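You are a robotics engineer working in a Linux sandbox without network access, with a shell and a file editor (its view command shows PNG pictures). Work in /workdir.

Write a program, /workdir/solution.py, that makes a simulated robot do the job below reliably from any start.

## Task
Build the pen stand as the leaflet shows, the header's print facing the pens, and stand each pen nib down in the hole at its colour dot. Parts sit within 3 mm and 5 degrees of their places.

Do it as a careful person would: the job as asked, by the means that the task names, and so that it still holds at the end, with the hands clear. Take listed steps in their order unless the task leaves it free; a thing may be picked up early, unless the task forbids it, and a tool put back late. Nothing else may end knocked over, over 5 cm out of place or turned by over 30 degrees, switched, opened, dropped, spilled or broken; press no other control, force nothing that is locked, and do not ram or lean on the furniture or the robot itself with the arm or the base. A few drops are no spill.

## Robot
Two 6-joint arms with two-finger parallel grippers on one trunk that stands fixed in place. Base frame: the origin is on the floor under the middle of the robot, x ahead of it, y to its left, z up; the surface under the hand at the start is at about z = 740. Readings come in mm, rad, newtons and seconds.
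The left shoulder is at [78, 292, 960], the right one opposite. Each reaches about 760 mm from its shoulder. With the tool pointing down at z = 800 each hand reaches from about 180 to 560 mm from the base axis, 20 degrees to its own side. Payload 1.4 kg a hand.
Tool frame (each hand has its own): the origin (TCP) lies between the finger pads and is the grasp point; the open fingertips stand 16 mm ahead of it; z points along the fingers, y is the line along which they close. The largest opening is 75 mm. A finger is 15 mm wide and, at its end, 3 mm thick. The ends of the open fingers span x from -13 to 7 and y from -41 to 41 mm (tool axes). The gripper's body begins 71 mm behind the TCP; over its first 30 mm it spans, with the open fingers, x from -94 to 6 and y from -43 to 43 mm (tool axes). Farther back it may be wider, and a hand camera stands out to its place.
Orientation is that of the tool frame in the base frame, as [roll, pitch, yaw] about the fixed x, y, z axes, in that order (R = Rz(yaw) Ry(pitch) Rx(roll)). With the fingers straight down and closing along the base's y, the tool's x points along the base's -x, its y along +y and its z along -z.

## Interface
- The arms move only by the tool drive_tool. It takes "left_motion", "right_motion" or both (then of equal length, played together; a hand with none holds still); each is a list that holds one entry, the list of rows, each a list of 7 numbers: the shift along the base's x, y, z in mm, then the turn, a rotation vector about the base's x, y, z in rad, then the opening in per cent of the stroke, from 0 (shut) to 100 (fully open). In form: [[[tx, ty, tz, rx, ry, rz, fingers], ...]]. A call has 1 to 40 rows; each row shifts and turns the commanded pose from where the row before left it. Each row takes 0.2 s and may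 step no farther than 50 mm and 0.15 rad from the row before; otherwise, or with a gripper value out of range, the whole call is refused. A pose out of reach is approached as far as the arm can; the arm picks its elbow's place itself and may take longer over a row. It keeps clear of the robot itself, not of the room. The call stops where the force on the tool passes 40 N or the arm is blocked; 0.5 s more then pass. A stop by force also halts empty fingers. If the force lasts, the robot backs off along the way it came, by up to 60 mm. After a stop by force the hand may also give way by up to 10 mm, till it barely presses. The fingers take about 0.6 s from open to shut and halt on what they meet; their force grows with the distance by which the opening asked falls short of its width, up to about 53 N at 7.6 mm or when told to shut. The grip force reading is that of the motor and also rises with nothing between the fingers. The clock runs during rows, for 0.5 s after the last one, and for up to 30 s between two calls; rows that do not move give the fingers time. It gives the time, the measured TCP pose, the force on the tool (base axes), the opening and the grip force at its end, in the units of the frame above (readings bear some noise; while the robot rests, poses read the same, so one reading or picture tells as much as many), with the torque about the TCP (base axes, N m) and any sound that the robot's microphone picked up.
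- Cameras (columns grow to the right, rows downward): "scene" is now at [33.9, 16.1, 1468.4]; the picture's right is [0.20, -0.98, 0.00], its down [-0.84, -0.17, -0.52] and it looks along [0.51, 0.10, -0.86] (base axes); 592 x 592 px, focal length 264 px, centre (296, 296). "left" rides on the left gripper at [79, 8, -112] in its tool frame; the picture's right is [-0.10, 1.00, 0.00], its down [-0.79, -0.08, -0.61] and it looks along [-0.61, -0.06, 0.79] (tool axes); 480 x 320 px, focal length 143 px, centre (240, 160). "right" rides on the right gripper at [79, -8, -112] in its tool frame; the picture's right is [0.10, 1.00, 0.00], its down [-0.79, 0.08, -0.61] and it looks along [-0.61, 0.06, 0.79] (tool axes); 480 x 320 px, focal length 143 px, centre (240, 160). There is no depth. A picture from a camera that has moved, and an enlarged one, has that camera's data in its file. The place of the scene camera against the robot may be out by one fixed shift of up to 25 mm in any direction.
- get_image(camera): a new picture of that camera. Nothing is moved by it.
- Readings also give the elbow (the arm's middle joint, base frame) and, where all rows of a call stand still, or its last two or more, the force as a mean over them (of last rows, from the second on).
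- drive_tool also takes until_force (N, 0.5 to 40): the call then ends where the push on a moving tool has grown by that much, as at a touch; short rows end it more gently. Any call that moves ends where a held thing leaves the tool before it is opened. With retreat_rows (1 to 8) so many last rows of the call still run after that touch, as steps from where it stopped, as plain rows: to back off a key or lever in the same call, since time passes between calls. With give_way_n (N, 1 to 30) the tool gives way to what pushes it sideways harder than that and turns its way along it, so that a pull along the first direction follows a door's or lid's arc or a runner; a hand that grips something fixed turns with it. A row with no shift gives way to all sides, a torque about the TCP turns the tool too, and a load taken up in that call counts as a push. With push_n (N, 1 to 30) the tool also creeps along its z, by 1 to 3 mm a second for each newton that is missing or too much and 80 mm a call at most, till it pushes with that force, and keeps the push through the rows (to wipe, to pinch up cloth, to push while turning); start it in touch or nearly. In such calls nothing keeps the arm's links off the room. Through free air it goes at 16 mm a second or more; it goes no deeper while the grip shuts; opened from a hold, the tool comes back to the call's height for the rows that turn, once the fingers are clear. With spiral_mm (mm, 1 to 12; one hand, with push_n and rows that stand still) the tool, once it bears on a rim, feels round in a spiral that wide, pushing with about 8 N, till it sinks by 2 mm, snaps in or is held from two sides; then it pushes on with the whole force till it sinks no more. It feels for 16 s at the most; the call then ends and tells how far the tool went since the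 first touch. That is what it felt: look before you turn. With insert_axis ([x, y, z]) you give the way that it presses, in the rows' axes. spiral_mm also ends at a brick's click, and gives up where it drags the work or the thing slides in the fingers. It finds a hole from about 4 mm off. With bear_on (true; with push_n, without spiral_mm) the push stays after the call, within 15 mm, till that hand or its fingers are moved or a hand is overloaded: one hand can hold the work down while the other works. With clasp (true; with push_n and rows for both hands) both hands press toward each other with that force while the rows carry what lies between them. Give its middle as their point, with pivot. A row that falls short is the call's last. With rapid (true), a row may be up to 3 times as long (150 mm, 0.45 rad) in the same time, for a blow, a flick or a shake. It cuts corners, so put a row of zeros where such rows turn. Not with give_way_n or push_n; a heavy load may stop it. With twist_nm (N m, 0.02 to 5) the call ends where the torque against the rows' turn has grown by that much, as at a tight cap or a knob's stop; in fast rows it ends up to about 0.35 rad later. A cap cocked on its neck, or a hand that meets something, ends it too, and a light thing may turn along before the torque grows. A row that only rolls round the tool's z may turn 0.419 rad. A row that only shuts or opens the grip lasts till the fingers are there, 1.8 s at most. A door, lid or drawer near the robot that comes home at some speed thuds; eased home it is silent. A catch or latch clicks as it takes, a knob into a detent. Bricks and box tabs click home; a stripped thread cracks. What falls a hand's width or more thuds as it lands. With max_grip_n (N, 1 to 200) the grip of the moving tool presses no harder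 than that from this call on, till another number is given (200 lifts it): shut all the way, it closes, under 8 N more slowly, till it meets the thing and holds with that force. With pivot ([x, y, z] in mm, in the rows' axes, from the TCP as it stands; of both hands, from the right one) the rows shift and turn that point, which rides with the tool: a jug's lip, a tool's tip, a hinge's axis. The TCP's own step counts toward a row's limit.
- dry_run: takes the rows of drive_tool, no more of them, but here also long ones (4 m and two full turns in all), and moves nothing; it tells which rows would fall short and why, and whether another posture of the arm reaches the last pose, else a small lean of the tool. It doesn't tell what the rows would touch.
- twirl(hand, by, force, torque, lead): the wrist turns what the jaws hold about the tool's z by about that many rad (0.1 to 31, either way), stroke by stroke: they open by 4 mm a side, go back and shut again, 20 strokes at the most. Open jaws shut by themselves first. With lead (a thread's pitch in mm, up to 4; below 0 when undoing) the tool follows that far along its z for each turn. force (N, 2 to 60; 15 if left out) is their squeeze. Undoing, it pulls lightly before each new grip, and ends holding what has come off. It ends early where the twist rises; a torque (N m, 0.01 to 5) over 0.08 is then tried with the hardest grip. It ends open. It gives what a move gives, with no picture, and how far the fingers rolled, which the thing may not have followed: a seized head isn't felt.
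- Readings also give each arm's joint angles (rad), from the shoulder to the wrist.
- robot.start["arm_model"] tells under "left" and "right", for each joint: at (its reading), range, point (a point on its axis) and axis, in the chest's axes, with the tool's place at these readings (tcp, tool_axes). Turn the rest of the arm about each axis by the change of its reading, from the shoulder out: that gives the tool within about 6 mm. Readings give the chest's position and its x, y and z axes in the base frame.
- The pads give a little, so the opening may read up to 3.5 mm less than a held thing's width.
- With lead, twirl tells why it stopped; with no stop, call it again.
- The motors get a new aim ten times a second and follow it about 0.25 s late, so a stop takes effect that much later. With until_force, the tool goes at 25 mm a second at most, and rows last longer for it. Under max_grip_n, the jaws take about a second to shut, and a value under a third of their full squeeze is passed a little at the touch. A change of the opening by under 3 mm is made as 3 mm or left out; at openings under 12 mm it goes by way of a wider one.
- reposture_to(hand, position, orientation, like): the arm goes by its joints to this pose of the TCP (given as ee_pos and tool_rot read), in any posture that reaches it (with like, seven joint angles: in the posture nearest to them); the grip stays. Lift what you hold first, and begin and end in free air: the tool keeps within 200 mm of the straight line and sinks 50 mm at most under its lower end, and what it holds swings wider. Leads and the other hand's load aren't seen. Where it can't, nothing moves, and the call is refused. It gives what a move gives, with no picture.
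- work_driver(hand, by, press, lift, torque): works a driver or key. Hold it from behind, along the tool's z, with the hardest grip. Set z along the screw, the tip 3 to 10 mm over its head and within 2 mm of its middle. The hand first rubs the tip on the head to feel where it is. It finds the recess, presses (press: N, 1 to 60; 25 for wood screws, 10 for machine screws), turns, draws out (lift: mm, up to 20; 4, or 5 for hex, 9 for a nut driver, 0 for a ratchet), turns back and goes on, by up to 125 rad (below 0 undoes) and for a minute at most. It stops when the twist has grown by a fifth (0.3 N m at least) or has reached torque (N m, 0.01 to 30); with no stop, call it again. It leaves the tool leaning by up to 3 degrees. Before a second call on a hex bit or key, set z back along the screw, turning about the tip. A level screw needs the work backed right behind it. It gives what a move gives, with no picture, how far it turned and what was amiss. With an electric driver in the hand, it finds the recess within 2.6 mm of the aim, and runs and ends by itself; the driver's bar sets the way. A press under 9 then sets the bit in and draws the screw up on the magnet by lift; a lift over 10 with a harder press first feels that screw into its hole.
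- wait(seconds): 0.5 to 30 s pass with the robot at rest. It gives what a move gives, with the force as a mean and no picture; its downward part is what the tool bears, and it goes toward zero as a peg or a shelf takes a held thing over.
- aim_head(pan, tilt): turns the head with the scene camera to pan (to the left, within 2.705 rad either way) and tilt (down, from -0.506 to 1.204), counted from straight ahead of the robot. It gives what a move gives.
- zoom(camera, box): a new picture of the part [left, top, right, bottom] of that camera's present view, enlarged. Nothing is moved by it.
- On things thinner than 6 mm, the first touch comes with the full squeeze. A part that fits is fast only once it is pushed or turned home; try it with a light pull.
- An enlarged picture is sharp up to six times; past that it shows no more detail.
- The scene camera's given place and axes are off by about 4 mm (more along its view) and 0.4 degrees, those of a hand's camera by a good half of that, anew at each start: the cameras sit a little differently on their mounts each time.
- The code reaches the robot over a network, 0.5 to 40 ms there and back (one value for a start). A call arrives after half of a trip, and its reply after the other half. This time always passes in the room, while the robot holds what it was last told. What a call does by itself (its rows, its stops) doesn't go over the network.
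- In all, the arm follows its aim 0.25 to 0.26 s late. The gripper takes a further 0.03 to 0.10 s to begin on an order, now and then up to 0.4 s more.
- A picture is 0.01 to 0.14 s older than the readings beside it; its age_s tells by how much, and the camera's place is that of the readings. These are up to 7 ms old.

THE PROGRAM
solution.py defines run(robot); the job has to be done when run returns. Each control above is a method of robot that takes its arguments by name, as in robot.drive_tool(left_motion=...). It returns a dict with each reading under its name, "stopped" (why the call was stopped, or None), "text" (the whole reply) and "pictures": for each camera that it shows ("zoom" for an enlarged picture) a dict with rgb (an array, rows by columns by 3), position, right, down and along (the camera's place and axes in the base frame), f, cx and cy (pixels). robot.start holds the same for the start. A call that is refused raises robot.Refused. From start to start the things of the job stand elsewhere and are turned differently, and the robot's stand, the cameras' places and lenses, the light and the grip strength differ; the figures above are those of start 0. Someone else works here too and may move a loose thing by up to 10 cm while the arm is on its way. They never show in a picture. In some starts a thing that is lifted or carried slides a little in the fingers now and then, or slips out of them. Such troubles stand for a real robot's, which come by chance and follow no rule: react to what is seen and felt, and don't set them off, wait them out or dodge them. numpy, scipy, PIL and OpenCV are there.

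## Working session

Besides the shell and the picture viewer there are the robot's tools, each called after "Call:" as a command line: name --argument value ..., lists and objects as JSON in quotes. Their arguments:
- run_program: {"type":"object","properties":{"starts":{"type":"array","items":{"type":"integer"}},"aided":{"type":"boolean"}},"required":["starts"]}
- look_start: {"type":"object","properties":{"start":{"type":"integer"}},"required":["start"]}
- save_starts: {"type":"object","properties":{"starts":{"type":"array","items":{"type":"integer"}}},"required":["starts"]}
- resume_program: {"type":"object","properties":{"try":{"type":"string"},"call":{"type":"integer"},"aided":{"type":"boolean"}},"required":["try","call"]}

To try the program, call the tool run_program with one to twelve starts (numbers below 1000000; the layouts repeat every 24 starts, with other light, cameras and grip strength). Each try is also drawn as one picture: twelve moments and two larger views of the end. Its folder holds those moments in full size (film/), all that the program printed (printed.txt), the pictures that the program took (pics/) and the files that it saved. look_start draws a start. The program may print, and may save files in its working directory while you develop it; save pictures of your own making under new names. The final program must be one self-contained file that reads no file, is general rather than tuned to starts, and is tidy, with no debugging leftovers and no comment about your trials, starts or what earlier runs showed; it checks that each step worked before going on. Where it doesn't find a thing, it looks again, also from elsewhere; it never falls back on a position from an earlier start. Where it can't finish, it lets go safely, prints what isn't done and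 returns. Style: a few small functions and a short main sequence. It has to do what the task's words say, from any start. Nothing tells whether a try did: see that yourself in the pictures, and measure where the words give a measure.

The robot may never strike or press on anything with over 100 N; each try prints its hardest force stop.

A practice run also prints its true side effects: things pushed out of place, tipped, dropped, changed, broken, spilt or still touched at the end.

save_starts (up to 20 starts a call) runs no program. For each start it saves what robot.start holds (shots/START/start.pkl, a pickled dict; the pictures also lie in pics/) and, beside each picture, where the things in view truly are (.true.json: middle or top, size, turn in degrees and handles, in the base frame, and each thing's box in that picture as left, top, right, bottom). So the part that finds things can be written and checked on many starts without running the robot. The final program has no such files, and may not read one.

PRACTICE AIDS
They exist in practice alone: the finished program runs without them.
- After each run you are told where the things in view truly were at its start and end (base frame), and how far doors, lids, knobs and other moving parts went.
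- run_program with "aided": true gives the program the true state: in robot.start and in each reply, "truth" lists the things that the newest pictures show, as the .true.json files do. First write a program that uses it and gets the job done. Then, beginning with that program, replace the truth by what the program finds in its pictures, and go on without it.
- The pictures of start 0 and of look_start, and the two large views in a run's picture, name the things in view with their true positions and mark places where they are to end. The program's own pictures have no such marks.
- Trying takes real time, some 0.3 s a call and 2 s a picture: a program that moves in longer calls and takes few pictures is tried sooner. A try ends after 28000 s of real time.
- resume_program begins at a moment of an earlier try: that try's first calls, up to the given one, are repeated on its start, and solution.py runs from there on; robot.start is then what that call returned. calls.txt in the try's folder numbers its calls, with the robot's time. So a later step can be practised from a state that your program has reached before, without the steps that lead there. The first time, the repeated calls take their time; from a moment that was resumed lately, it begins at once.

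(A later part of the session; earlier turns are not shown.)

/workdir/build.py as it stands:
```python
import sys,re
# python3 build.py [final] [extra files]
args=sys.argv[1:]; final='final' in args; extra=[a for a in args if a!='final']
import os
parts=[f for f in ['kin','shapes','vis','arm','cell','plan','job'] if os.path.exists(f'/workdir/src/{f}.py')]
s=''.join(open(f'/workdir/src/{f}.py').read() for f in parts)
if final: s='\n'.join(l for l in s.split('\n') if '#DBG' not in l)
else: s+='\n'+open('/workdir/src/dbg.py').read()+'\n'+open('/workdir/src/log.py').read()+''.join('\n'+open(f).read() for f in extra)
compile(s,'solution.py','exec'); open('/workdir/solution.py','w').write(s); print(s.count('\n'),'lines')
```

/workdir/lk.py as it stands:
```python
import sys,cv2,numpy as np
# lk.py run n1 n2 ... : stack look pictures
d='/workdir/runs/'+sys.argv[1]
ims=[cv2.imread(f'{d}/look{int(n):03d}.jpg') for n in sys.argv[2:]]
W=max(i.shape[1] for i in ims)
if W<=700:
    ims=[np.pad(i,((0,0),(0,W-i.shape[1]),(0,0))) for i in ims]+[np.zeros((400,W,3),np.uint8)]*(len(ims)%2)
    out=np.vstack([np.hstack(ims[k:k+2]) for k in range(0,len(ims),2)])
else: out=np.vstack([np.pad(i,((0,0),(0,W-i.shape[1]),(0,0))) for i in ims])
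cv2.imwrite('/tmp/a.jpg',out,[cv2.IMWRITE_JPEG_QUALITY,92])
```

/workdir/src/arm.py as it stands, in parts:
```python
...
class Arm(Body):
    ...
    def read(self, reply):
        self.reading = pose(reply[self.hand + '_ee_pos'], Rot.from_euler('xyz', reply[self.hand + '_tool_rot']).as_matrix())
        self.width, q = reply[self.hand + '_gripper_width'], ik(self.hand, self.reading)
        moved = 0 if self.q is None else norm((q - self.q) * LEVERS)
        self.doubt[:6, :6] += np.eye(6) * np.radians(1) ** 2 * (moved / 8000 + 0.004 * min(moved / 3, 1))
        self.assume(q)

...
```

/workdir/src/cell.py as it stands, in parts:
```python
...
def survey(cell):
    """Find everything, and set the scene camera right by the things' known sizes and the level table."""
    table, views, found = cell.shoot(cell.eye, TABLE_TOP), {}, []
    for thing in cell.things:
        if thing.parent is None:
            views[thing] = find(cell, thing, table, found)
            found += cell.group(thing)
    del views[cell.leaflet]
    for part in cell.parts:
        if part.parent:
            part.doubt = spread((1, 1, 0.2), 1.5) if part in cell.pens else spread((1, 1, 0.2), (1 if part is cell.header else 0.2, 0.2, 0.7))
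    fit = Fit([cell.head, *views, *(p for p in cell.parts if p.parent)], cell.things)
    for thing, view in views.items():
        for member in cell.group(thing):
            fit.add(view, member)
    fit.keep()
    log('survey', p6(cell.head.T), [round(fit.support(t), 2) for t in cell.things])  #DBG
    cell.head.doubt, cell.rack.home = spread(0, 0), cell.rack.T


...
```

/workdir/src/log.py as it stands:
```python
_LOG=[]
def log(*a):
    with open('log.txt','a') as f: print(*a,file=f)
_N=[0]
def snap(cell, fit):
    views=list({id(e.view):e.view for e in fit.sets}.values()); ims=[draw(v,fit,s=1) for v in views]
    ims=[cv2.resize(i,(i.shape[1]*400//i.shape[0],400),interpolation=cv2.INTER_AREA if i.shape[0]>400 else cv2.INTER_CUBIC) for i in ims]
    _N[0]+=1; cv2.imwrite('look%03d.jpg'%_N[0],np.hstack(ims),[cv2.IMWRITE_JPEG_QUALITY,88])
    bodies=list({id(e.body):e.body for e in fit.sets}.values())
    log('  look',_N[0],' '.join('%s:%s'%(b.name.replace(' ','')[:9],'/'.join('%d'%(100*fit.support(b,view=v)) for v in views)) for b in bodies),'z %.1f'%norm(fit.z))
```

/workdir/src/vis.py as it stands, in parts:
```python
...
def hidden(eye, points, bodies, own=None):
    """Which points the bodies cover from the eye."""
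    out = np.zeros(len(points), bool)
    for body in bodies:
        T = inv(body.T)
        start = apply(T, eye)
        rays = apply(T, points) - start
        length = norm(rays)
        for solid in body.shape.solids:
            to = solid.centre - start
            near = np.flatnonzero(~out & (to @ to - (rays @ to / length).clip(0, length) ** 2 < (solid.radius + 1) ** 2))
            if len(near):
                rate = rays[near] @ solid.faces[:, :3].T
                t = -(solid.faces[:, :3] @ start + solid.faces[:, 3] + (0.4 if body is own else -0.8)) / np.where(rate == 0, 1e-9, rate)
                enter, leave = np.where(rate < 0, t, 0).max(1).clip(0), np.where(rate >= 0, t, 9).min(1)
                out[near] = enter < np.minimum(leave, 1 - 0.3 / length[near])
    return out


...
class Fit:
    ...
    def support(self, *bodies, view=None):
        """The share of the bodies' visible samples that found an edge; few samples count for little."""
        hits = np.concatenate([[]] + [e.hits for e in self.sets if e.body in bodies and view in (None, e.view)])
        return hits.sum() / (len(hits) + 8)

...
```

View /tmp/a.jpg

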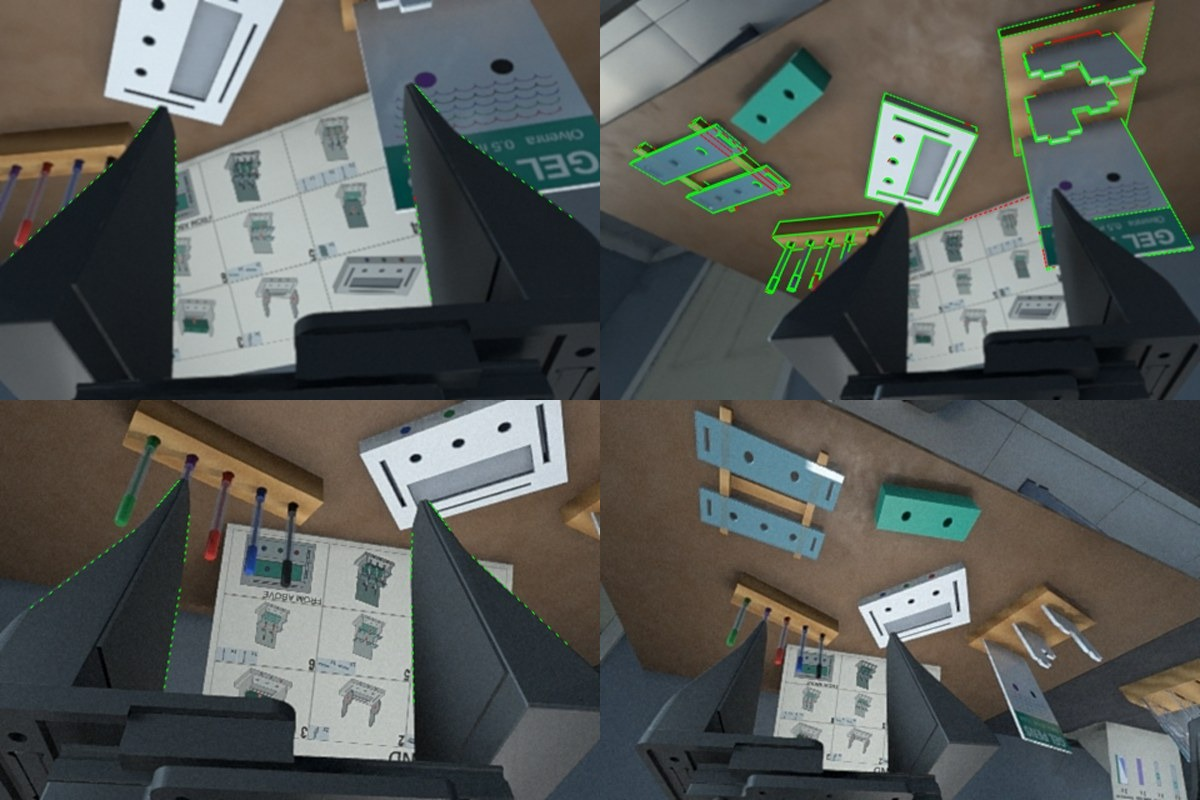

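```bash
cd /workdir; python3 - <<'E'
s=open('/workdir/src/vis.py').read()
s=s.replace("enter, leave = np.where(rate < 0, t, 0).max(1).clip(0), np.where(rate >= 0, t, 9).min(1)","enter, leave = np.where(rate < 0, t, 0).max(1).clip(25 / length[near]), np.where(rate >= 0, t, 9).min(1)")
s=s.replace('"""Which points the bodies cover from the eye."""','"""Which points the bodies cover from the eye; its own housing covers nothing."""')
open('/workdir/src/vis.py','w').write(s)
s=open('/workdir/src/cell.py').read()
s=s.replace("[round(fit.support(t), 2) for t in cell.things]","np.round([fit.support(t) for t in cell.things], 2)")
open('/workdir/src/cell.py','w').write(s)
E
python3 build.py
```

```text
1455 lines
```

Call:
run_program --starts '[1,12,16]'

```text
start 1: the program crashed; ended at 99 s after 55 calls; force stops 0; side effects: stand side is still touched; picture: runs/013_start1/film.png
truly, at the start (base frame, mm): pen stand base middle [458.0, 37.0, 751.0], turned -44.0 degrees; side panel middle [362.0, 300.0, 809.0], turned -9.0 degrees; side panel middle [416.0, 290.0, 809.0], turned 171.0 degrees; header board middle [482.0, 289.0, 871.0], turned -99.0 degrees; step block middle [287.0, -64.0, 763.0], turned 101.0 degrees; three-hole plate middle [385.0, -282.0, 757.0], turned -91.0 degrees; two-hole plate middle [305.0, -280.0, 757.0], turned -91.0 degrees; stick pen middle [562.0, -133.0, 820.0], turned -105.0 degrees; stick pen middle [551.0, -173.0, 820.0], turned -105.0 degrees; stick pen middle [541.0, -214.0, 820.0], turned -105.0 degrees; stick pen middle [530.0, -255.0, 820.0], turned -105.0 degrees; stick pen middle [519.0, -295.0, 820.0], turned -105.0 degrees; plate rest middle [345.0, -281.0, 747.0], turned -91.0 degrees; pen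 block middle [541.0, -212.0, 760.0], turned -105.0 degrees; slotted block middle [422.0, 298.0, 753.0], turned -99.0 degrees
truly, at the end (base frame, mm): pen stand base middle [400.0, 20.0, 751.0], turned -84.0 degrees; side panel middle [401.0, -57.0, 838.0], turned -83.0 degrees; side panel middle [416.0, 290.0, 809.0], turned 171.0 degrees; header board middle [482.0, 289.0, 871.0], turned -99.0 degrees; step block middle [287.0, -64.0, 763.0], turned 101.0 degrees; three-hole plate middle [385.0, -282.0, 757.0], turned -91.0 degrees; two-hole plate middle [305.0, -280.0, 757.0], turned -91.0 degrees; stick pen middle [562.0, -133.0, 820.0], turned -105.0 degrees; stick pen middle [551.0, -173.0, 820.0], turned -105.0 degrees; stick pen middle [541.0, -214.0, 820.0], turned -105.0 degrees; stick pen middle [519.0, -295.0, 820.0], turned -105.0 degrees; pen block middle [541.0, -212.0, 760.0], turned -105.0 degrees; plate rest middle [345.0, -281.0, 747.0], turned -91.0 degrees; leaflet middle [731.0, 25.0, 873.0], turned -83.0 degrees; slotted block middle [422.0, 298.0, 753.0], turned -99.0 degrees
Traceback (most recent call last):
  File "solution.py", line 1409, in run
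    insert(cell, part)
    ~~~~~~^^^^^^^^^^^^
  File "solution.py", line 1354, in insert
    watch(cell, cell.other(arm), part, cell.base.T @ part.place)
    ~~~~~^^^^^^^^^^^^^^^^^^^^^^^^^^^^^^^^^^^^^^^^^^^^^^^^^^^^^^^
  File "solution.py", line 1315, in watch
    for q in plan_watch(cell, arm, part, goal):
             ~~~~~~~~~~^^^^^^^^^^^^^^^^^^^^^^^
  File "solution.py", line 1161, in plan_watch
    options = sorted(options[arm.room(start, obstacles) < 30:], key=blur)
                     ~~~~~~~^^^^^^^^^^^^^^^^^^^^^^^^^^^^^^^^^^
TypeError: slice indices must be integers or None or have an __index__ method

start 12: the program crashed; ended at 140 s after 96 calls; force stops 0; side effects: stand side is still touched; picture: runs/013_start12/film.png
truly, at the start (base frame, mm): pen stand base middle [501.0, -52.0, 751.0], turned -115.0 degrees; side panel middle [353.0, 162.0, 809.0], turned 27.0 degrees; side panel middle [402.0, 186.0, 809.0], turned -153.0 degrees; header board middle [456.0, 224.0, 871.0], turned -63.0 degrees; step block middle [300.0, -44.0, 763.0], turned 156.0 degrees; three-hole plate middle [398.0, -330.0, 757.0], turned -87.0 degrees; two-hole plate middle [318.0, -335.0, 757.0], turned -87.0 degrees; stick pen middle [491.0, -305.0, 820.0], turned -88.0 degrees; stick pen middle [493.0, -347.0, 820.0], turned -88.0 degrees; stick pen middle [495.0, -389.0, 820.0], turned -88.0 degrees; stick pen middle [497.0, -431.0, 820.0], turned -88.0 degrees; stick pen middle [499.0, -473.0, 820.0], turned -88.0 degrees; slotted block middle [403.0, 196.0, 753.0], turned -63.0 degrees; plate rest middle [358.0, -333.0, 747.0], turned -87.0 degrees; pen block middle [495.0, -387.0, 760.0], turned -87.0 degrees
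truly, at the end (base frame, mm): pen stand base middle [456.0, -70.0, 751.0], turned -84.0 degrees; side panel middle [456.0, -150.0, 805.0], turned -84.0 degrees; side panel middle [438.0, 12.0, 839.0], turned -84.0 degrees; header board middle [456.0, 224.0, 871.0], turned -63.0 degrees; step block middle [300.0, -44.0, 763.0], turned 156.0 degrees; three-hole plate middle [398.0, -330.0, 757.0], turned -87.0 degrees; two-hole plate middle [318.0, -335.0, 757.0], turned -87.0 degrees; stick pen middle [491.0, -305.0, 820.0], turned -88.0 degrees; stick pen middle [493.0, -347.0, 820.0], turned -88.0 degrees; stick pen middle [495.0, -389.0, 820.0], turned -88.0 degrees; stick pen middle [497.0, -431.0, 820.0], turned -88.0 degrees; stick pen middle [499.0, -473.0, 820.0], turned -88.0 degrees; slotted block middle [403.0, 196.0, 753.0], turned -63.0 degrees; plate rest middle [358.0, -333.0, 747.0], turned -87.0 degrees; pen block middle [495.0, -387.0, 760.0], turned -87.0 degrees; leaflet middle [727.0, -72.0, 873.0], turned -92.0 degrees
Traceback (most recent call last):
  File "solution.py", line 1409, in run
    insert(cell, part)
    ~~~~~~^^^^^^^^^^^^
  File "solution.py", line 1354, in insert
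    watch(cell, cell.other(arm), part, cell.base.T @ part.place)
    ~~~~~^^^^^^^^^^^^^^^^^^^^^^^^^^^^^^^^^^^^^^^^^^^^^^^^^^^^^^^
  File "solution.py", line 1315, in watch
    for q in plan_watch(cell, arm, part, goal):
             ~~~~~~~~~~^^^^^^^^^^^^^^^^^^^^^^^
  File "solution.py", line 1161, in plan_watch
    options = sorted(options[arm.room(start, obstacles) < 30:], key=blur)
                     ~~~~~~~^^^^^^^^^^^^^^^^^^^^^^^^^^^^^^^^^^
TypeError: slice indices must be integers or None or have an __index__ method

start 16: the program crashed; ended at 89 s after 56 calls; force stops 0; side effects: stand side is still touched; picture: runs/013_start16/film.png
truly, at the start (base frame, mm): pen stand base middle [453.0, -60.0, 751.0], turned -103.0 degrees; side panel middle [354.0, 207.0, 809.0], turned 13.0 degrees; side panel middle [408.0, 217.0, 809.0], turned -167.0 degrees; header board middle [469.0, 241.0, 871.0], turned -77.0 degrees; step block middle [268.0, -125.0, 763.0], turned 31.0 degrees; three-hole plate middle [339.0, -319.0, 757.0], turned -84.0 degrees; two-hole plate middle [259.0, -327.0, 757.0], turned -84.0 degrees; stick pen middle [461.0, -311.0, 820.0], turned -95.0 degrees; stick pen middle [457.0, -353.0, 820.0], turned -95.0 degrees; stick pen middle [453.0, -394.0, 820.0], turned -95.0 degrees; stick pen middle [449.0, -436.0, 820.0], turned -95.0 degrees; stick pen middle [445.0, -478.0, 820.0], turned -96.0 degrees; plate rest middle [299.0, -323.0, 747.0], turned -84.0 degrees; slotted block middle [411.0, 227.0, 753.0], turned -77.0 degrees; pen block middle [453.0, -393.0, 760.0], turned -95.0 degrees
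truly, at the end (base frame, mm): pen stand base middle [422.0, -44.0, 751.0], turned -84.0 degrees; side panel middle [419.0, -121.0, 839.0], turned -82.0 degrees; side panel middle [408.0, 217.0, 809.0], turned -167.0 degrees; header board middle [469.0, 241.0, 871.0], turned -77.0 degrees; step block middle [268.0, -125.0, 763.0], turned 31.0 degrees; three-hole plate middle [339.0, -319.0, 757.0], turned -84.0 degrees; two-hole plate middle [259.0, -327.0, 757.0], turned -84.0 degrees; stick pen middle [461.0, -311.0, 820.0], turned -95.0 degrees; stick pen middle [457.0, -353.0, 820.0], turned -95.0 degrees; stick pen middle [453.0, -394.0, 820.0], turned -95.0 degrees; stick pen middle [449.0, -436.0, 820.0], turned -95.0 degrees; stick pen middle [445.0, -478.0, 820.0], turned -96.0 degrees; plate rest middle [299.0, -323.0, 747.0], turned -84.0 degrees; leaflet middle [718.0, -142.0, 873.0], turned -102.0 degrees; pen block middle [453.0, -393.0, 760.0], turned -95.0 degrees; short ruler middle [303.0, 753.0, 842.0], turned 84.0 degrees
Traceback (most recent call last):
  File "solution.py", line 1409, in run
    insert(cell, part)
    ~~~~~~^^^^^^^^^^^^
  File "solution.py", line 1354, in insert
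    watch(cell, cell.other(arm), part, cell.base.T @ part.place)
    ~~~~~^^^^^^^^^^^^^^^^^^^^^^^^^^^^^^^^^^^^^^^^^^^^^^^^^^^^^^^
  File "solution.py", line 1315, in watch
    for q in plan_watch(cell, arm, part, goal):
             ~~~~~~~~~~^^^^^^^^^^^^^^^^^^^^^^^
  File "solution.py", line 1161, in plan_watch
    options = sorted(options[arm.room(start, obstacles) < 30:], key=blur)
                     ~~~~~~~^^^^^^^^^^^^^^^^^^^^^^^^^^^^^^^^^^
TypeError: slice indices must be integers or None or have an __index__ method
```

```bash
cd /workdir; sed -i 's/options\[arm.room(start, obstacles) < 30:\]/options[int(arm.room(start, obstacles) < 30):]/' src/plan.py; python3 build.py; grep -v "^find\|no plan\|layout" runs/013_start12/log.txt | cut -c1-190
```

```text
1455 lines
survey [  31.9    -6.8  1459.44   -0.45    0.5    -0.  ] [0.96 0.94 0.56 0.93 0.   0.85 0.94 0.9  0.94 0.94 0.93 0.77 0.82 0.77 0.72 0.77]
  look 1 :83 :83 z 2.0
mount [-2.11 -1.87  2.25 -0.02 -0.01  0.03]
  look 2 base:96 rack:82 platerest:77 penblock:92 leaflet:25 rightside:87 leftsidep:88 header:95 frontplat:93 backplate:95 pen:82 pen:83 pen:83 pen:86 pen:78 z 1.8
bias left [-0.13 -0.26 -0.18 -3.26 -0.95  0.66] [-12.08   9.35  -1.49]
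  look 3 :67 :83 z 1.6
mount [-0.77  1.6  -3.07 -0.02  0.01  0.04]
  look 4 base:93 rack:94 platerest:73 penblock:85 leaflet:29 rightside:79 leftsidep:76 header:94 frontplat:92 backplate:92 pen:79 pen:85 pen:89 pen:86 pen:75 z 1.1
bias right [ 0.07  0.06  0.04 -0.53  1.42  0.43] [ 1.67 10.18 -0.36]
STROKE base right [  82.     18.     34.    127.28 -127.28   -0.  ] 12 12 [460. -60. 740.   0.   0. -84.]
  look 5 base:92/90 z 1.4
    settle right [-0.14 -0.58 -0.01  0.07 -0.03 -0.02] 0.6 [0. 0. 0. 0. 0. 0.]
  look 6 base:91/90 z 1.0
    settle right [-0.73 -0.71 -0.87 -0.14 -0.05 -0.05] 1.3 [0. 0. 0. 0. 0. 0.]
    settle right [-1.54 -0.55 -0.28 -0.03 -0.17  0.12] 1.7 [ 0.08  0.12 -0.11  0.06  0.04  0.1 ]
    settle right [ 2.08 -0.37  1.94  0.14  0.11 -0.05] 2.9 [ 0.16  0.12 -0.07  0.1  -0.01  0.11]
    settle right [-0.28  0.98 -0.58 -0.15 -0.17 -0.16] 1.2 [ 0.08  0.18 -0.45  0.32 -0.03  0.06]
    lower [ 0.19 -0.72  1.15  0.03  0.17  0.06] -1.2
    lower [ 0.19 -0.72  1.15  0.03  0.17  0.06] -1.2
   at grasp [ 0.19 -0.72  2.15  0.03  0.17  0.06]
   width base 31.3
  look 7 base:94/96 z 2.0
   slid [ 0.26 14.07  0.32 -0.02 -0.05 -2.65]
  look 8 base:94/96 z 1.0
   slid [ 1.15  3.46  0.32 -0.05 -0.04  0.09]
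  look 9 base:96/96 z 0.9
   slid [ 1.32 -1.79  0.09 -0.05 -0.03  0.32]
  look 10 base:94/93 z 3.0
PICK right side panel right 0.47 [   0.     14.     96.   -100.84  100.84   41.77] (55, 55)
  look 11 rack:92/85 rightside:83/87 leftsidep:82/82 header:70/83 z 2.5
    settle right [ 1.77  0.47  0.12 -0.09 -0.06  0.16] 1.8 [0. 0. 0. 0. 0. 0.]
  look 12 rack:91/80 rightside:65/76 leftsidep:46/85 header:70/44 z 2.2
    settle right [ 0.95  0.6   0.21 -0.16  0.03  0.12] 1.2 [0. 0. 0. 0. 0. 0.]
   at grasp [ 0.95  0.6   0.21 -0.16  0.03  0.12]
   width right side panel 4.1
    settle right [ 5.79  1.84  2.82 -0.43  0.52  0.74] 6.9 [0. 0. 0. 0. 0. 0.]
    settle right [ 1.68  1.15  2.11 -0.17  0.29  0.27] 3.0 [ 0.04 -0.21 -0.23 -0.06 -0.11 -0.06]
  look 13 rightside:80/78 z 1.7
   in hand [-2.36 -0.04  1.73 -0.01  0.14  0.09] 4.1
   watch 7 [np.float64(0.311), np.float64(0.321), np.float64(0.347)] False
  look 14 base:92/96/95 rightside:88/87/68 z 2.7
   part off 34 [ 2.73 -0.79  0.52  0.4  -0.5   0.43] in hand [-2.52  0.01  0.92  0.33 -0.31 -0.36]
    settle right [ 4.28 -1.55  1.42  0.26  0.77 -0.17] 5.9 [0. 0. 0. 0. 0. 0.]
    settle right [ 0.92  0.95  0.12 -0.11  0.26  0.  ] 1.7 [ 0.05 -0.22 -0.04 -0.19 -0.01  0.04]
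    settle right [ 1.31  0.37  0.13  0.04  0.2  -0.08] 1.6 [ 0.   -0.28  0.03 -0.33  0.04 -0.02]
  look 15 base:95/93/95 rightside:83/85/69 z 4.5
   part off 19 [-0.18 -1.91  0.69 -0.2   0.03  0.1 ] in hand [-1.99  0.03  0.83  0.32 -0.36 -0.36]
    settle right [ 1.93 -1.46 -0.38  0.07  0.21  0.02] 2.8 [-0.05 -0.32  0.01 -0.39  0.01 -0.04]
    settle right [-1.17 -0.71  0.31  0.03  0.1   0.11] 1.2 [ 0.03 -0.24 -0.19 -0.38  0.05 -0.02]
    settle right [-0.25  0.3  -0.19  0.06 -0.13  0.03] 0.5 [ 0.12 -0.3   0.01 -0.57  0.11 -0.02]
  look 16 base:94/94/96 rightside:82/84/69 z 2.5
   part off 19 [-0.38  0.39 -0.26  0.13  0.   -0.12] in hand [-1.97  0.06  1.08  0.34 -0.36 -0.36]
    lower [ 0.34 -0.04  0.37  0.15  0.05 -0.17] -0.5
    lower [ 0.34 -0.04  0.37  0.15  0.05 -0.17] -0.5
    lower [-1.48  0.12 -0.79 -0.01 -0.18 -0.09] 1.6
    lower [-1.48  0.12 -0.79 -0.01 -0.18 -0.09] 1.6
  look 17 base:95/95/95 rightside:82/86/69 z 1.9
   part off 0 [ 0.01  0.58 -0.77  0.16 -0.11 -0.02] in hand [-1.9  -0.09  1.17  0.41 -0.37 -0.25]
  look 18 base:94/93/94 rightside:82/85/76 z 1.8
SEATED right side panel [ 0.14  0.53 -0.45  0.25 -0.43 -0.07]
PICK left side panel left 0.39 [   0.     14.     96.   -117.56  117.56   18.62] (55, 55)
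  look 19 rack:93/87 leftsidep:92/92 header:88/90 z 2.9
    settle left [ 1.73  0.25  0.84  0.1   0.14 -0.17] 2.0 [0. 0. 0. 0. 0. 0.]
  look 20 rack:91/85 leftsidep:86/76 header:62/52 z 1.8
    settle left [ 0.33 -0.28  0.22  0.    0.15  0.04] 0.5 [0. 0. 0. 0. 0. 0.]
   at grasp [ 0.33 -0.28  0.22  0.    0.15  0.04]
   width left side panel 4.1
    settle left [ 1.99 -1.5   2.32  0.33  0.51 -0.09] 3.5 [0. 0. 0. 0. 0. 0.]
  look 21 leftsidep:83/88 z 0.6
   in hand [-0.42 -0.   -0.26 -0.18 -0.05  0.01] 4.1
```

Call:
run_program --starts '[1,12,16,23]'

```text
start 1: the program crashed; ended at 212 s after 145 calls; force stops 0; side effects: stand step is still touched; picture: runs/014_start1/film.png
truly, at the start (base frame, mm): pen stand base middle [458.0, 37.0, 751.0], turned -44.0 degrees; side panel middle [362.0, 300.0, 809.0], turned -9.0 degrees; side panel middle [416.0, 290.0, 809.0], turned 171.0 degrees; header board middle [482.0, 289.0, 871.0], turned -99.0 degrees; step block middle [287.0, -64.0, 763.0], turned 101.0 degrees; three-hole plate middle [385.0, -282.0, 757.0], turned -91.0 degrees; two-hole plate middle [305.0, -280.0, 757.0], turned -91.0 degrees; stick pen middle [562.0, -133.0, 820.0], turned -105.0 degrees; stick pen middle [551.0, -173.0, 820.0], turned -105.0 degrees; stick pen middle [541.0, -214.0, 820.0], turned -105.0 degrees; stick pen middle [530.0, -255.0, 820.0], turned -105.0 degrees; stick pen middle [519.0, -295.0, 820.0], turned -105.0 degrees; plate rest middle [345.0, -281.0, 747.0], turned -91.0 degrees; pen block middle [541.0, -212.0, 760.0], turned -105.0 degrees; slotted block middle [422.0, 298.0, 753.0], turned -99.0 degrees
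truly, at the end (base frame, mm): pen stand base middle [397.0, 20.0, 751.0], turned -85.0 degrees; side panel middle [396.0, -60.0, 805.0], turned -84.0 degrees; side panel middle [381.0, 99.0, 805.0], turned -84.0 degrees; header board middle [482.0, 289.0, 871.0], turned -99.0 degrees; step block middle [287.0, -61.0, 786.0], turned 101.0 degrees; three-hole plate middle [385.0, -282.0, 757.0], turned -91.0 degrees; two-hole plate middle [305.0, -280.0, 757.0], turned -91.0 degrees; stick pen middle [562.0, -133.0, 820.0], turned -105.0 degrees; stick pen middle [551.0, -173.0, 820.0], turned -105.0 degrees; stick pen middle [541.0, -214.0, 820.0], turned -105.0 degrees; stick pen middle [530.0, -255.0, 820.0], turned -105.0 degrees; stick pen middle [519.0, -295.0, 820.0], turned -105.0 degrees; plate rest middle [345.0, -281.0, 747.0], turned -91.0 degrees; pen block middle [541.0, -212.0, 760.0], turned -105.0 degrees; slotted block middle [422.0, 298.0, 753.0], turned -99.0 degrees; leaflet middle [731.0, 25.0, 873.0], turned -83.0 degrees
Traceback (most recent call last):
  File "solution.py", line 1409, in run
    insert(cell, part)
    ~~~~~~^^^^^^^^^^^^
  File "solution.py", line 1353, in insert
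    go(cell, arm, arm.joints(up(part.drop) @ cell.base.T @ part.place @ inv(part.local)))
    ~~^^^^^^^^^^^^^^^^^^^^^^^^^^^^^^^^^^^^^^^^^^^^^^^^^^^^^^^^^^^^^^^^^^^^^^^^^^^^^^^^^^^
  File "solution.py", line 1184, in go
    go(cell, arm, q, margin, polite=True)
    ~~^^^^^^^^^^^^^^^^^^^^^^^^^^^^^^^^^^^
  File "solution.py", line 1182, in go
    raise Trouble(f'the {arm.name} finds no free way')
<run_path>.Trouble: the left hand finds no free way

start 12: the program crashed; ended at 218 s after 159 calls; force stops 0; side effects: stand step is still touched; picture: runs/014_start12/film.png
truly, at the start (base frame, mm): pen stand base middle [501.0, -52.0, 751.0], turned -115.0 degrees; side panel middle [353.0, 162.0, 809.0], turned 27.0 degrees; side panel middle [402.0, 186.0, 809.0], turned -153.0 degrees; header board middle [456.0, 224.0, 871.0], turned -63.0 degrees; step block middle [300.0, -44.0, 763.0], turned 156.0 degrees; three-hole plate middle [398.0, -330.0, 757.0], turned -87.0 degrees; two-hole plate middle [318.0, -335.0, 757.0], turned -87.0 degrees; stick pen middle [491.0, -305.0, 820.0], turned -88.0 degrees; stick pen middle [493.0, -347.0, 820.0], turned -88.0 degrees; stick pen middle [495.0, -389.0, 820.0], turned -88.0 degrees; stick pen middle [497.0, -431.0, 820.0], turned -88.0 degrees; stick pen middle [499.0, -473.0, 820.0], turned -88.0 degrees; slotted block middle [403.0, 196.0, 753.0], turned -63.0 degrees; plate rest middle [358.0, -333.0, 747.0], turned -87.0 degrees; pen block middle [495.0, -387.0, 760.0], turned -87.0 degrees
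truly, at the end (base frame, mm): pen stand base middle [460.0, -69.0, 751.0], turned -84.0 degrees; side panel middle [460.0, -149.0, 805.0], turned -84.0 degrees; side panel middle [442.0, 10.0, 805.0], turned -84.0 degrees; header board middle [456.0, 224.0, 871.0], turned -63.0 degrees; step block middle [299.0, -46.0, 787.0], turned 156.0 degrees; three-hole plate middle [398.0, -330.0, 757.0], turned -87.0 degrees; two-hole plate middle [318.0, -335.0, 757.0], turned -87.0 degrees; stick pen middle [491.0, -305.0, 820.0], turned -88.0 degrees; stick pen middle [493.0, -347.0, 820.0], turned -88.0 degrees; stick pen middle [495.0, -389.0, 820.0], turned -88.0 degrees; stick pen middle [497.0, -431.0, 820.0], turned -88.0 degrees; stick pen middle [499.0, -473.0, 820.0], turned -88.0 degrees; slotted block middle [403.0, 196.0, 753.0], turned -63.0 degrees; plate rest middle [358.0, -333.0, 747.0], turned -87.0 degrees; short ruler middle [353.0, 753.0, 842.0], turned 84.0 degrees; pen block middle [495.0, -387.0, 760.0], turned -87.0 degrees
Traceback (most recent call last):
  File "solution.py", line 1409, in run
    insert(cell, part)
    ~~~~~~^^^^^^^^^^^^
  File "solution.py", line 1353, in insert
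    go(cell, arm, arm.joints(up(part.drop) @ cell.base.T @ part.place @ inv(part.local)))
    ~~^^^^^^^^^^^^^^^^^^^^^^^^^^^^^^^^^^^^^^^^^^^^^^^^^^^^^^^^^^^^^^^^^^^^^^^^^^^^^^^^^^^
  File "solution.py", line 1184, in go
    go(cell, arm, q, margin, polite=True)
    ~~^^^^^^^^^^^^^^^^^^^^^^^^^^^^^^^^^^^
  File "solution.py", line 1182, in go
    raise Trouble(f'the {arm.name} finds no free way')
<run_path>.Trouble: the right hand finds no free way

start 16: the program crashed; ended at 226 s after 159 calls; force stops 0; side effects: stand step is still touched; picture: runs/014_start16/film.png
truly, at the start (base frame, mm): pen stand base middle [453.0, -60.0, 751.0], turned -103.0 degrees; side panel middle [354.0, 207.0, 809.0], turned 13.0 degrees; side panel middle [408.0, 217.0, 809.0], turned -167.0 degrees; header board middle [469.0, 241.0, 871.0], turned -77.0 degrees; step block middle [268.0, -125.0, 763.0], turned 31.0 degrees; three-hole plate middle [339.0, -319.0, 757.0], turned -84.0 degrees; two-hole plate middle [259.0, -327.0, 757.0], turned -84.0 degrees; stick pen middle [461.0, -311.0, 820.0], turned -95.0 degrees; stick pen middle [457.0, -353.0, 820.0], turned -95.0 degrees; stick pen middle [453.0, -394.0, 820.0], turned -95.0 degrees; stick pen middle [449.0, -436.0, 820.0], turned -95.0 degrees; stick pen middle [445.0, -478.0, 820.0], turned -96.0 degrees; plate rest middle [299.0, -323.0, 747.0], turned -84.0 degrees; slotted block middle [411.0, 227.0, 753.0], turned -77.0 degrees; pen block middle [453.0, -393.0, 760.0], turned -95.0 degrees
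truly, at the end (base frame, mm): pen stand base middle [421.0, -43.0, 751.0], turned -84.0 degrees; side panel middle [421.0, -124.0, 805.0], turned -84.0 degrees; side panel middle [403.0, 35.0, 805.0], turned -83.0 degrees; header board middle [469.0, 241.0, 871.0], turned -77.0 degrees; step block middle [266.0, -122.0, 785.0], turned 31.0 degrees; three-hole plate middle [339.0, -319.0, 757.0], turned -84.0 degrees; two-hole plate middle [259.0, -327.0, 757.0], turned -84.0 degrees; stick pen middle [461.0, -311.0, 820.0], turned -95.0 degrees; stick pen middle [457.0, -353.0, 820.0], turned -95.0 degrees; stick pen middle [453.0, -394.0, 820.0], turned -95.0 degrees; stick pen middle [449.0, -436.0, 820.0], turned -95.0 degrees; stick pen middle [445.0, -478.0, 820.0], turned -96.0 degrees; plate rest middle [299.0, -323.0, 747.0], turned -84.0 degrees; pen block middle [453.0, -393.0, 760.0], turned -95.0 degrees; slotted block middle [411.0, 227.0, 753.0], turned -77.0 degrees; leaflet middle [718.0, -142.0, 873.0], turned -102.0 degrees
Traceback (most recent call last):
  File "solution.py", line 1409, in run
    insert(cell, part)
    ~~~~~~^^^^^^^^^^^^
  File "solution.py", line 1353, in insert
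    go(cell, arm, arm.joints(up(part.drop) @ cell.base.T @ part.place @ inv(part.local)))
    ~~^^^^^^^^^^^^^^^^^^^^^^^^^^^^^^^^^^^^^^^^^^^^^^^^^^^^^^^^^^^^^^^^^^^^^^^^^^^^^^^^^^^
  File "solution.py", line 1184, in go
    go(cell, arm, q, margin, polite=True)
    ~~^^^^^^^^^^^^^^^^^^^^^^^^^^^^^^^^^^^
  File "solution.py", line 1182, in go
    raise Trouble(f'the {arm.name} finds no free way')
<run_path>.Trouble: the left hand finds no free way

start 23: the program crashed; ended at 52 s after 25 calls; force stops 0; side effects: stand base is still touched; picture: runs/014_start23/film.png
truly, at the start (base frame, mm): pen stand base middle [489.0, 49.0, 751.0], turned -78.0 degrees; side panel middle [430.0, 313.0, 809.0], turned 7.0 degrees; side panel middle [485.0, 318.0, 809.0], turned -173.0 degrees; header board middle [549.0, 335.0, 871.0], turned -83.0 degrees; step block middle [319.0, 50.0, 763.0], turned -110.0 degrees; three-hole plate middle [381.0, -203.0, 757.0], turned -93.0 degrees; two-hole plate middle [301.0, -198.0, 757.0], turned -93.0 degrees; stick pen middle [557.0, -167.0, 820.0], turned -107.0 degrees; stick pen middle [544.0, -207.0, 820.0], turned -107.0 degrees; stick pen middle [519.0, -287.0, 820.0], turned -107.0 degrees; stick pen middle [507.0, -327.0, 820.0], turned -107.0 degrees; plate rest middle [341.0, -200.0, 747.0], turned -93.0 degrees; pen block middle [532.0, -245.0, 760.0], turned -107.0 degrees; slotted block middle [489.0, 327.0, 753.0], turned -83.0 degrees
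truly, at the end (base frame, mm): pen stand base middle [489.0, 49.0, 751.0], turned -78.0 degrees; side panel middle [430.0, 313.0, 809.0], turned 7.0 degrees; side panel middle [485.0, 318.0, 809.0], turned -173.0 degrees; header board middle [549.0, 335.0, 871.0], turned -83.0 degrees; step block middle [319.0, 50.0, 763.0], turned -110.0 degrees; three-hole plate middle [381.0, -203.0, 757.0], turned -93.0 degrees; two-hole plate middle [301.0, -198.0, 757.0], turned -93.0 degrees; stick pen middle [557.0, -167.0, 820.0], turned -107.0 degrees; stick pen middle [544.0, -207.0, 820.0], turned -107.0 degrees; stick pen middle [532.0, -247.0, 820.0], turned -107.0 degrees; stick pen middle [519.0, -287.0, 820.0], turned -107.0 degrees; stick pen middle [507.0, -327.0, 820.0], turned -107.0 degrees; slotted block middle [489.0, 327.0, 753.0], turned -83.0 degrees; leaflet middle [742.0, 114.0, 873.0], turned -88.0 degrees; plate rest middle [341.0, -200.0, 747.0], turned -93.0 degrees; pen block middle [532.0, -245.0, 760.0], turned -107.0 degrees
Traceback (most recent call last):
  File "solution.py", line 1405, in run
    slide(cell, cell.base, spot)
    ~~~~~^^^^^^^^^^^^^^^^^^^^^^^
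  File "solution.py", line 1283, in slide
    take_hold(cell, arm, thing, grasp, thing.width + (WIDE if thing is cell.base else 5))
    ~~~~~~~~~^^^^^^^^^^^^^^^^^^^^^^^^^^^^^^^^^^^^^^^^^^^^^^^^^^^^^^^^^^^^^^^^^^^^^^^^^^^^
  File "solution.py", line 1259, in take_hold
    raise Trouble(f'the fingers missed the {thing.name}')
<run_path>.Trouble: the fingers missed the base
```

```bash
cd /workdir; grep -v "^find\|no plan\|layout" runs/014_start23/log.txt | cut -c1-150 | tail -14; grep -A14 "PICK step" runs/014_start1/log.txt | cut -c1-150; python3 lk.py 014_start23 5 6
```

```text
bias left [ 0.2  -0.21 -0.18 -1.77  1.04 -2.07] [-9.97  5.03 -0.51]
  look 3 :83 :83 z 1.3
mount [-1.76  0.11 -0.95  0.01  0.    0.04]
  look 4 base:91 rack:85 platerest:82 penblock:93 leaflet:70 rightside:79 leftsidep:81 header:86 frontplat:93 backplate:94 pen:77 pen:89 pen:82 pen:88
bias right [0.07 0.04 0.06 0.31 1.32 0.86] [-4.81 10.19 -0.09]
STROKE base left [ -82.     18.     34.    127.28 -127.28   -0.  ] 15 15 [440. 120. 740.   0.   0. -84.]
  look 5 base:94/90 z 1.9
    settle left [-0.11 -0.08  0.31  0.18  0.03  0.31] 0.4 [0. 0. 0. 0. 0. 0.]
  look 6 base:91/89 z 0.6
    settle left [ 0.2   0.28 -0.13  0.05  0.18  0.11] 0.4 [0. 0. 0. 0. 0. 0.]
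    lower [ 1.13 -0.57  0.21 -0.01 -0.11  0.28] -0.2
    lower [ 1.13 -0.57  0.21 -0.01 -0.11  0.28] -0.2
   at grasp [ 1.13 -0.57  1.21 -0.01 -0.11  0.28]
   width base 0.0
PICK step block left 0.66 [   0.      0.     32.   -177.27    0.     31.26] (66, 92)
  look 27 stepblock:88/81 z 1.6
    settle left [ 1.8  -1.03  0.14 -0.04  0.41  0.13] 2.2 [0. 0. 0. 0. 0. 0.]
    settle left [-1.61  0.09  0.32  0.16 -0.12 -0.02] 1.7 [-0.07  0.01 -0.09 -0.11 -0.13  0.02]
  look 28 stepblock:76/82 z 0.8
    settle left [ 0.21  1.18  0.03  0.02 -0.08 -0.32] 1.2 [-0.07  0.01 -0.09 -0.11 -0.13  0.02]
   at grasp [ 0.21  1.18  0.03  0.02 -0.08 -0.32]
   width step block 41.6
    settle left [ 4.77 -1.47  3.45  0.41  0.78 -0.13] 6.3 [-0.07  0.01 -0.09 -0.11 -0.13  0.02]
    settle left [ 3.32 -0.46  1.3   0.28  0.61 -0.13] 3.8 [-0.06 -0.28 -0.23 -0.17 -0.07  0.03]
  look 29 stepblock:87/83 z 1.6
   in hand [ 2.68 -0.17  0.86  0.29  0.13 -0.21] 41.6
```

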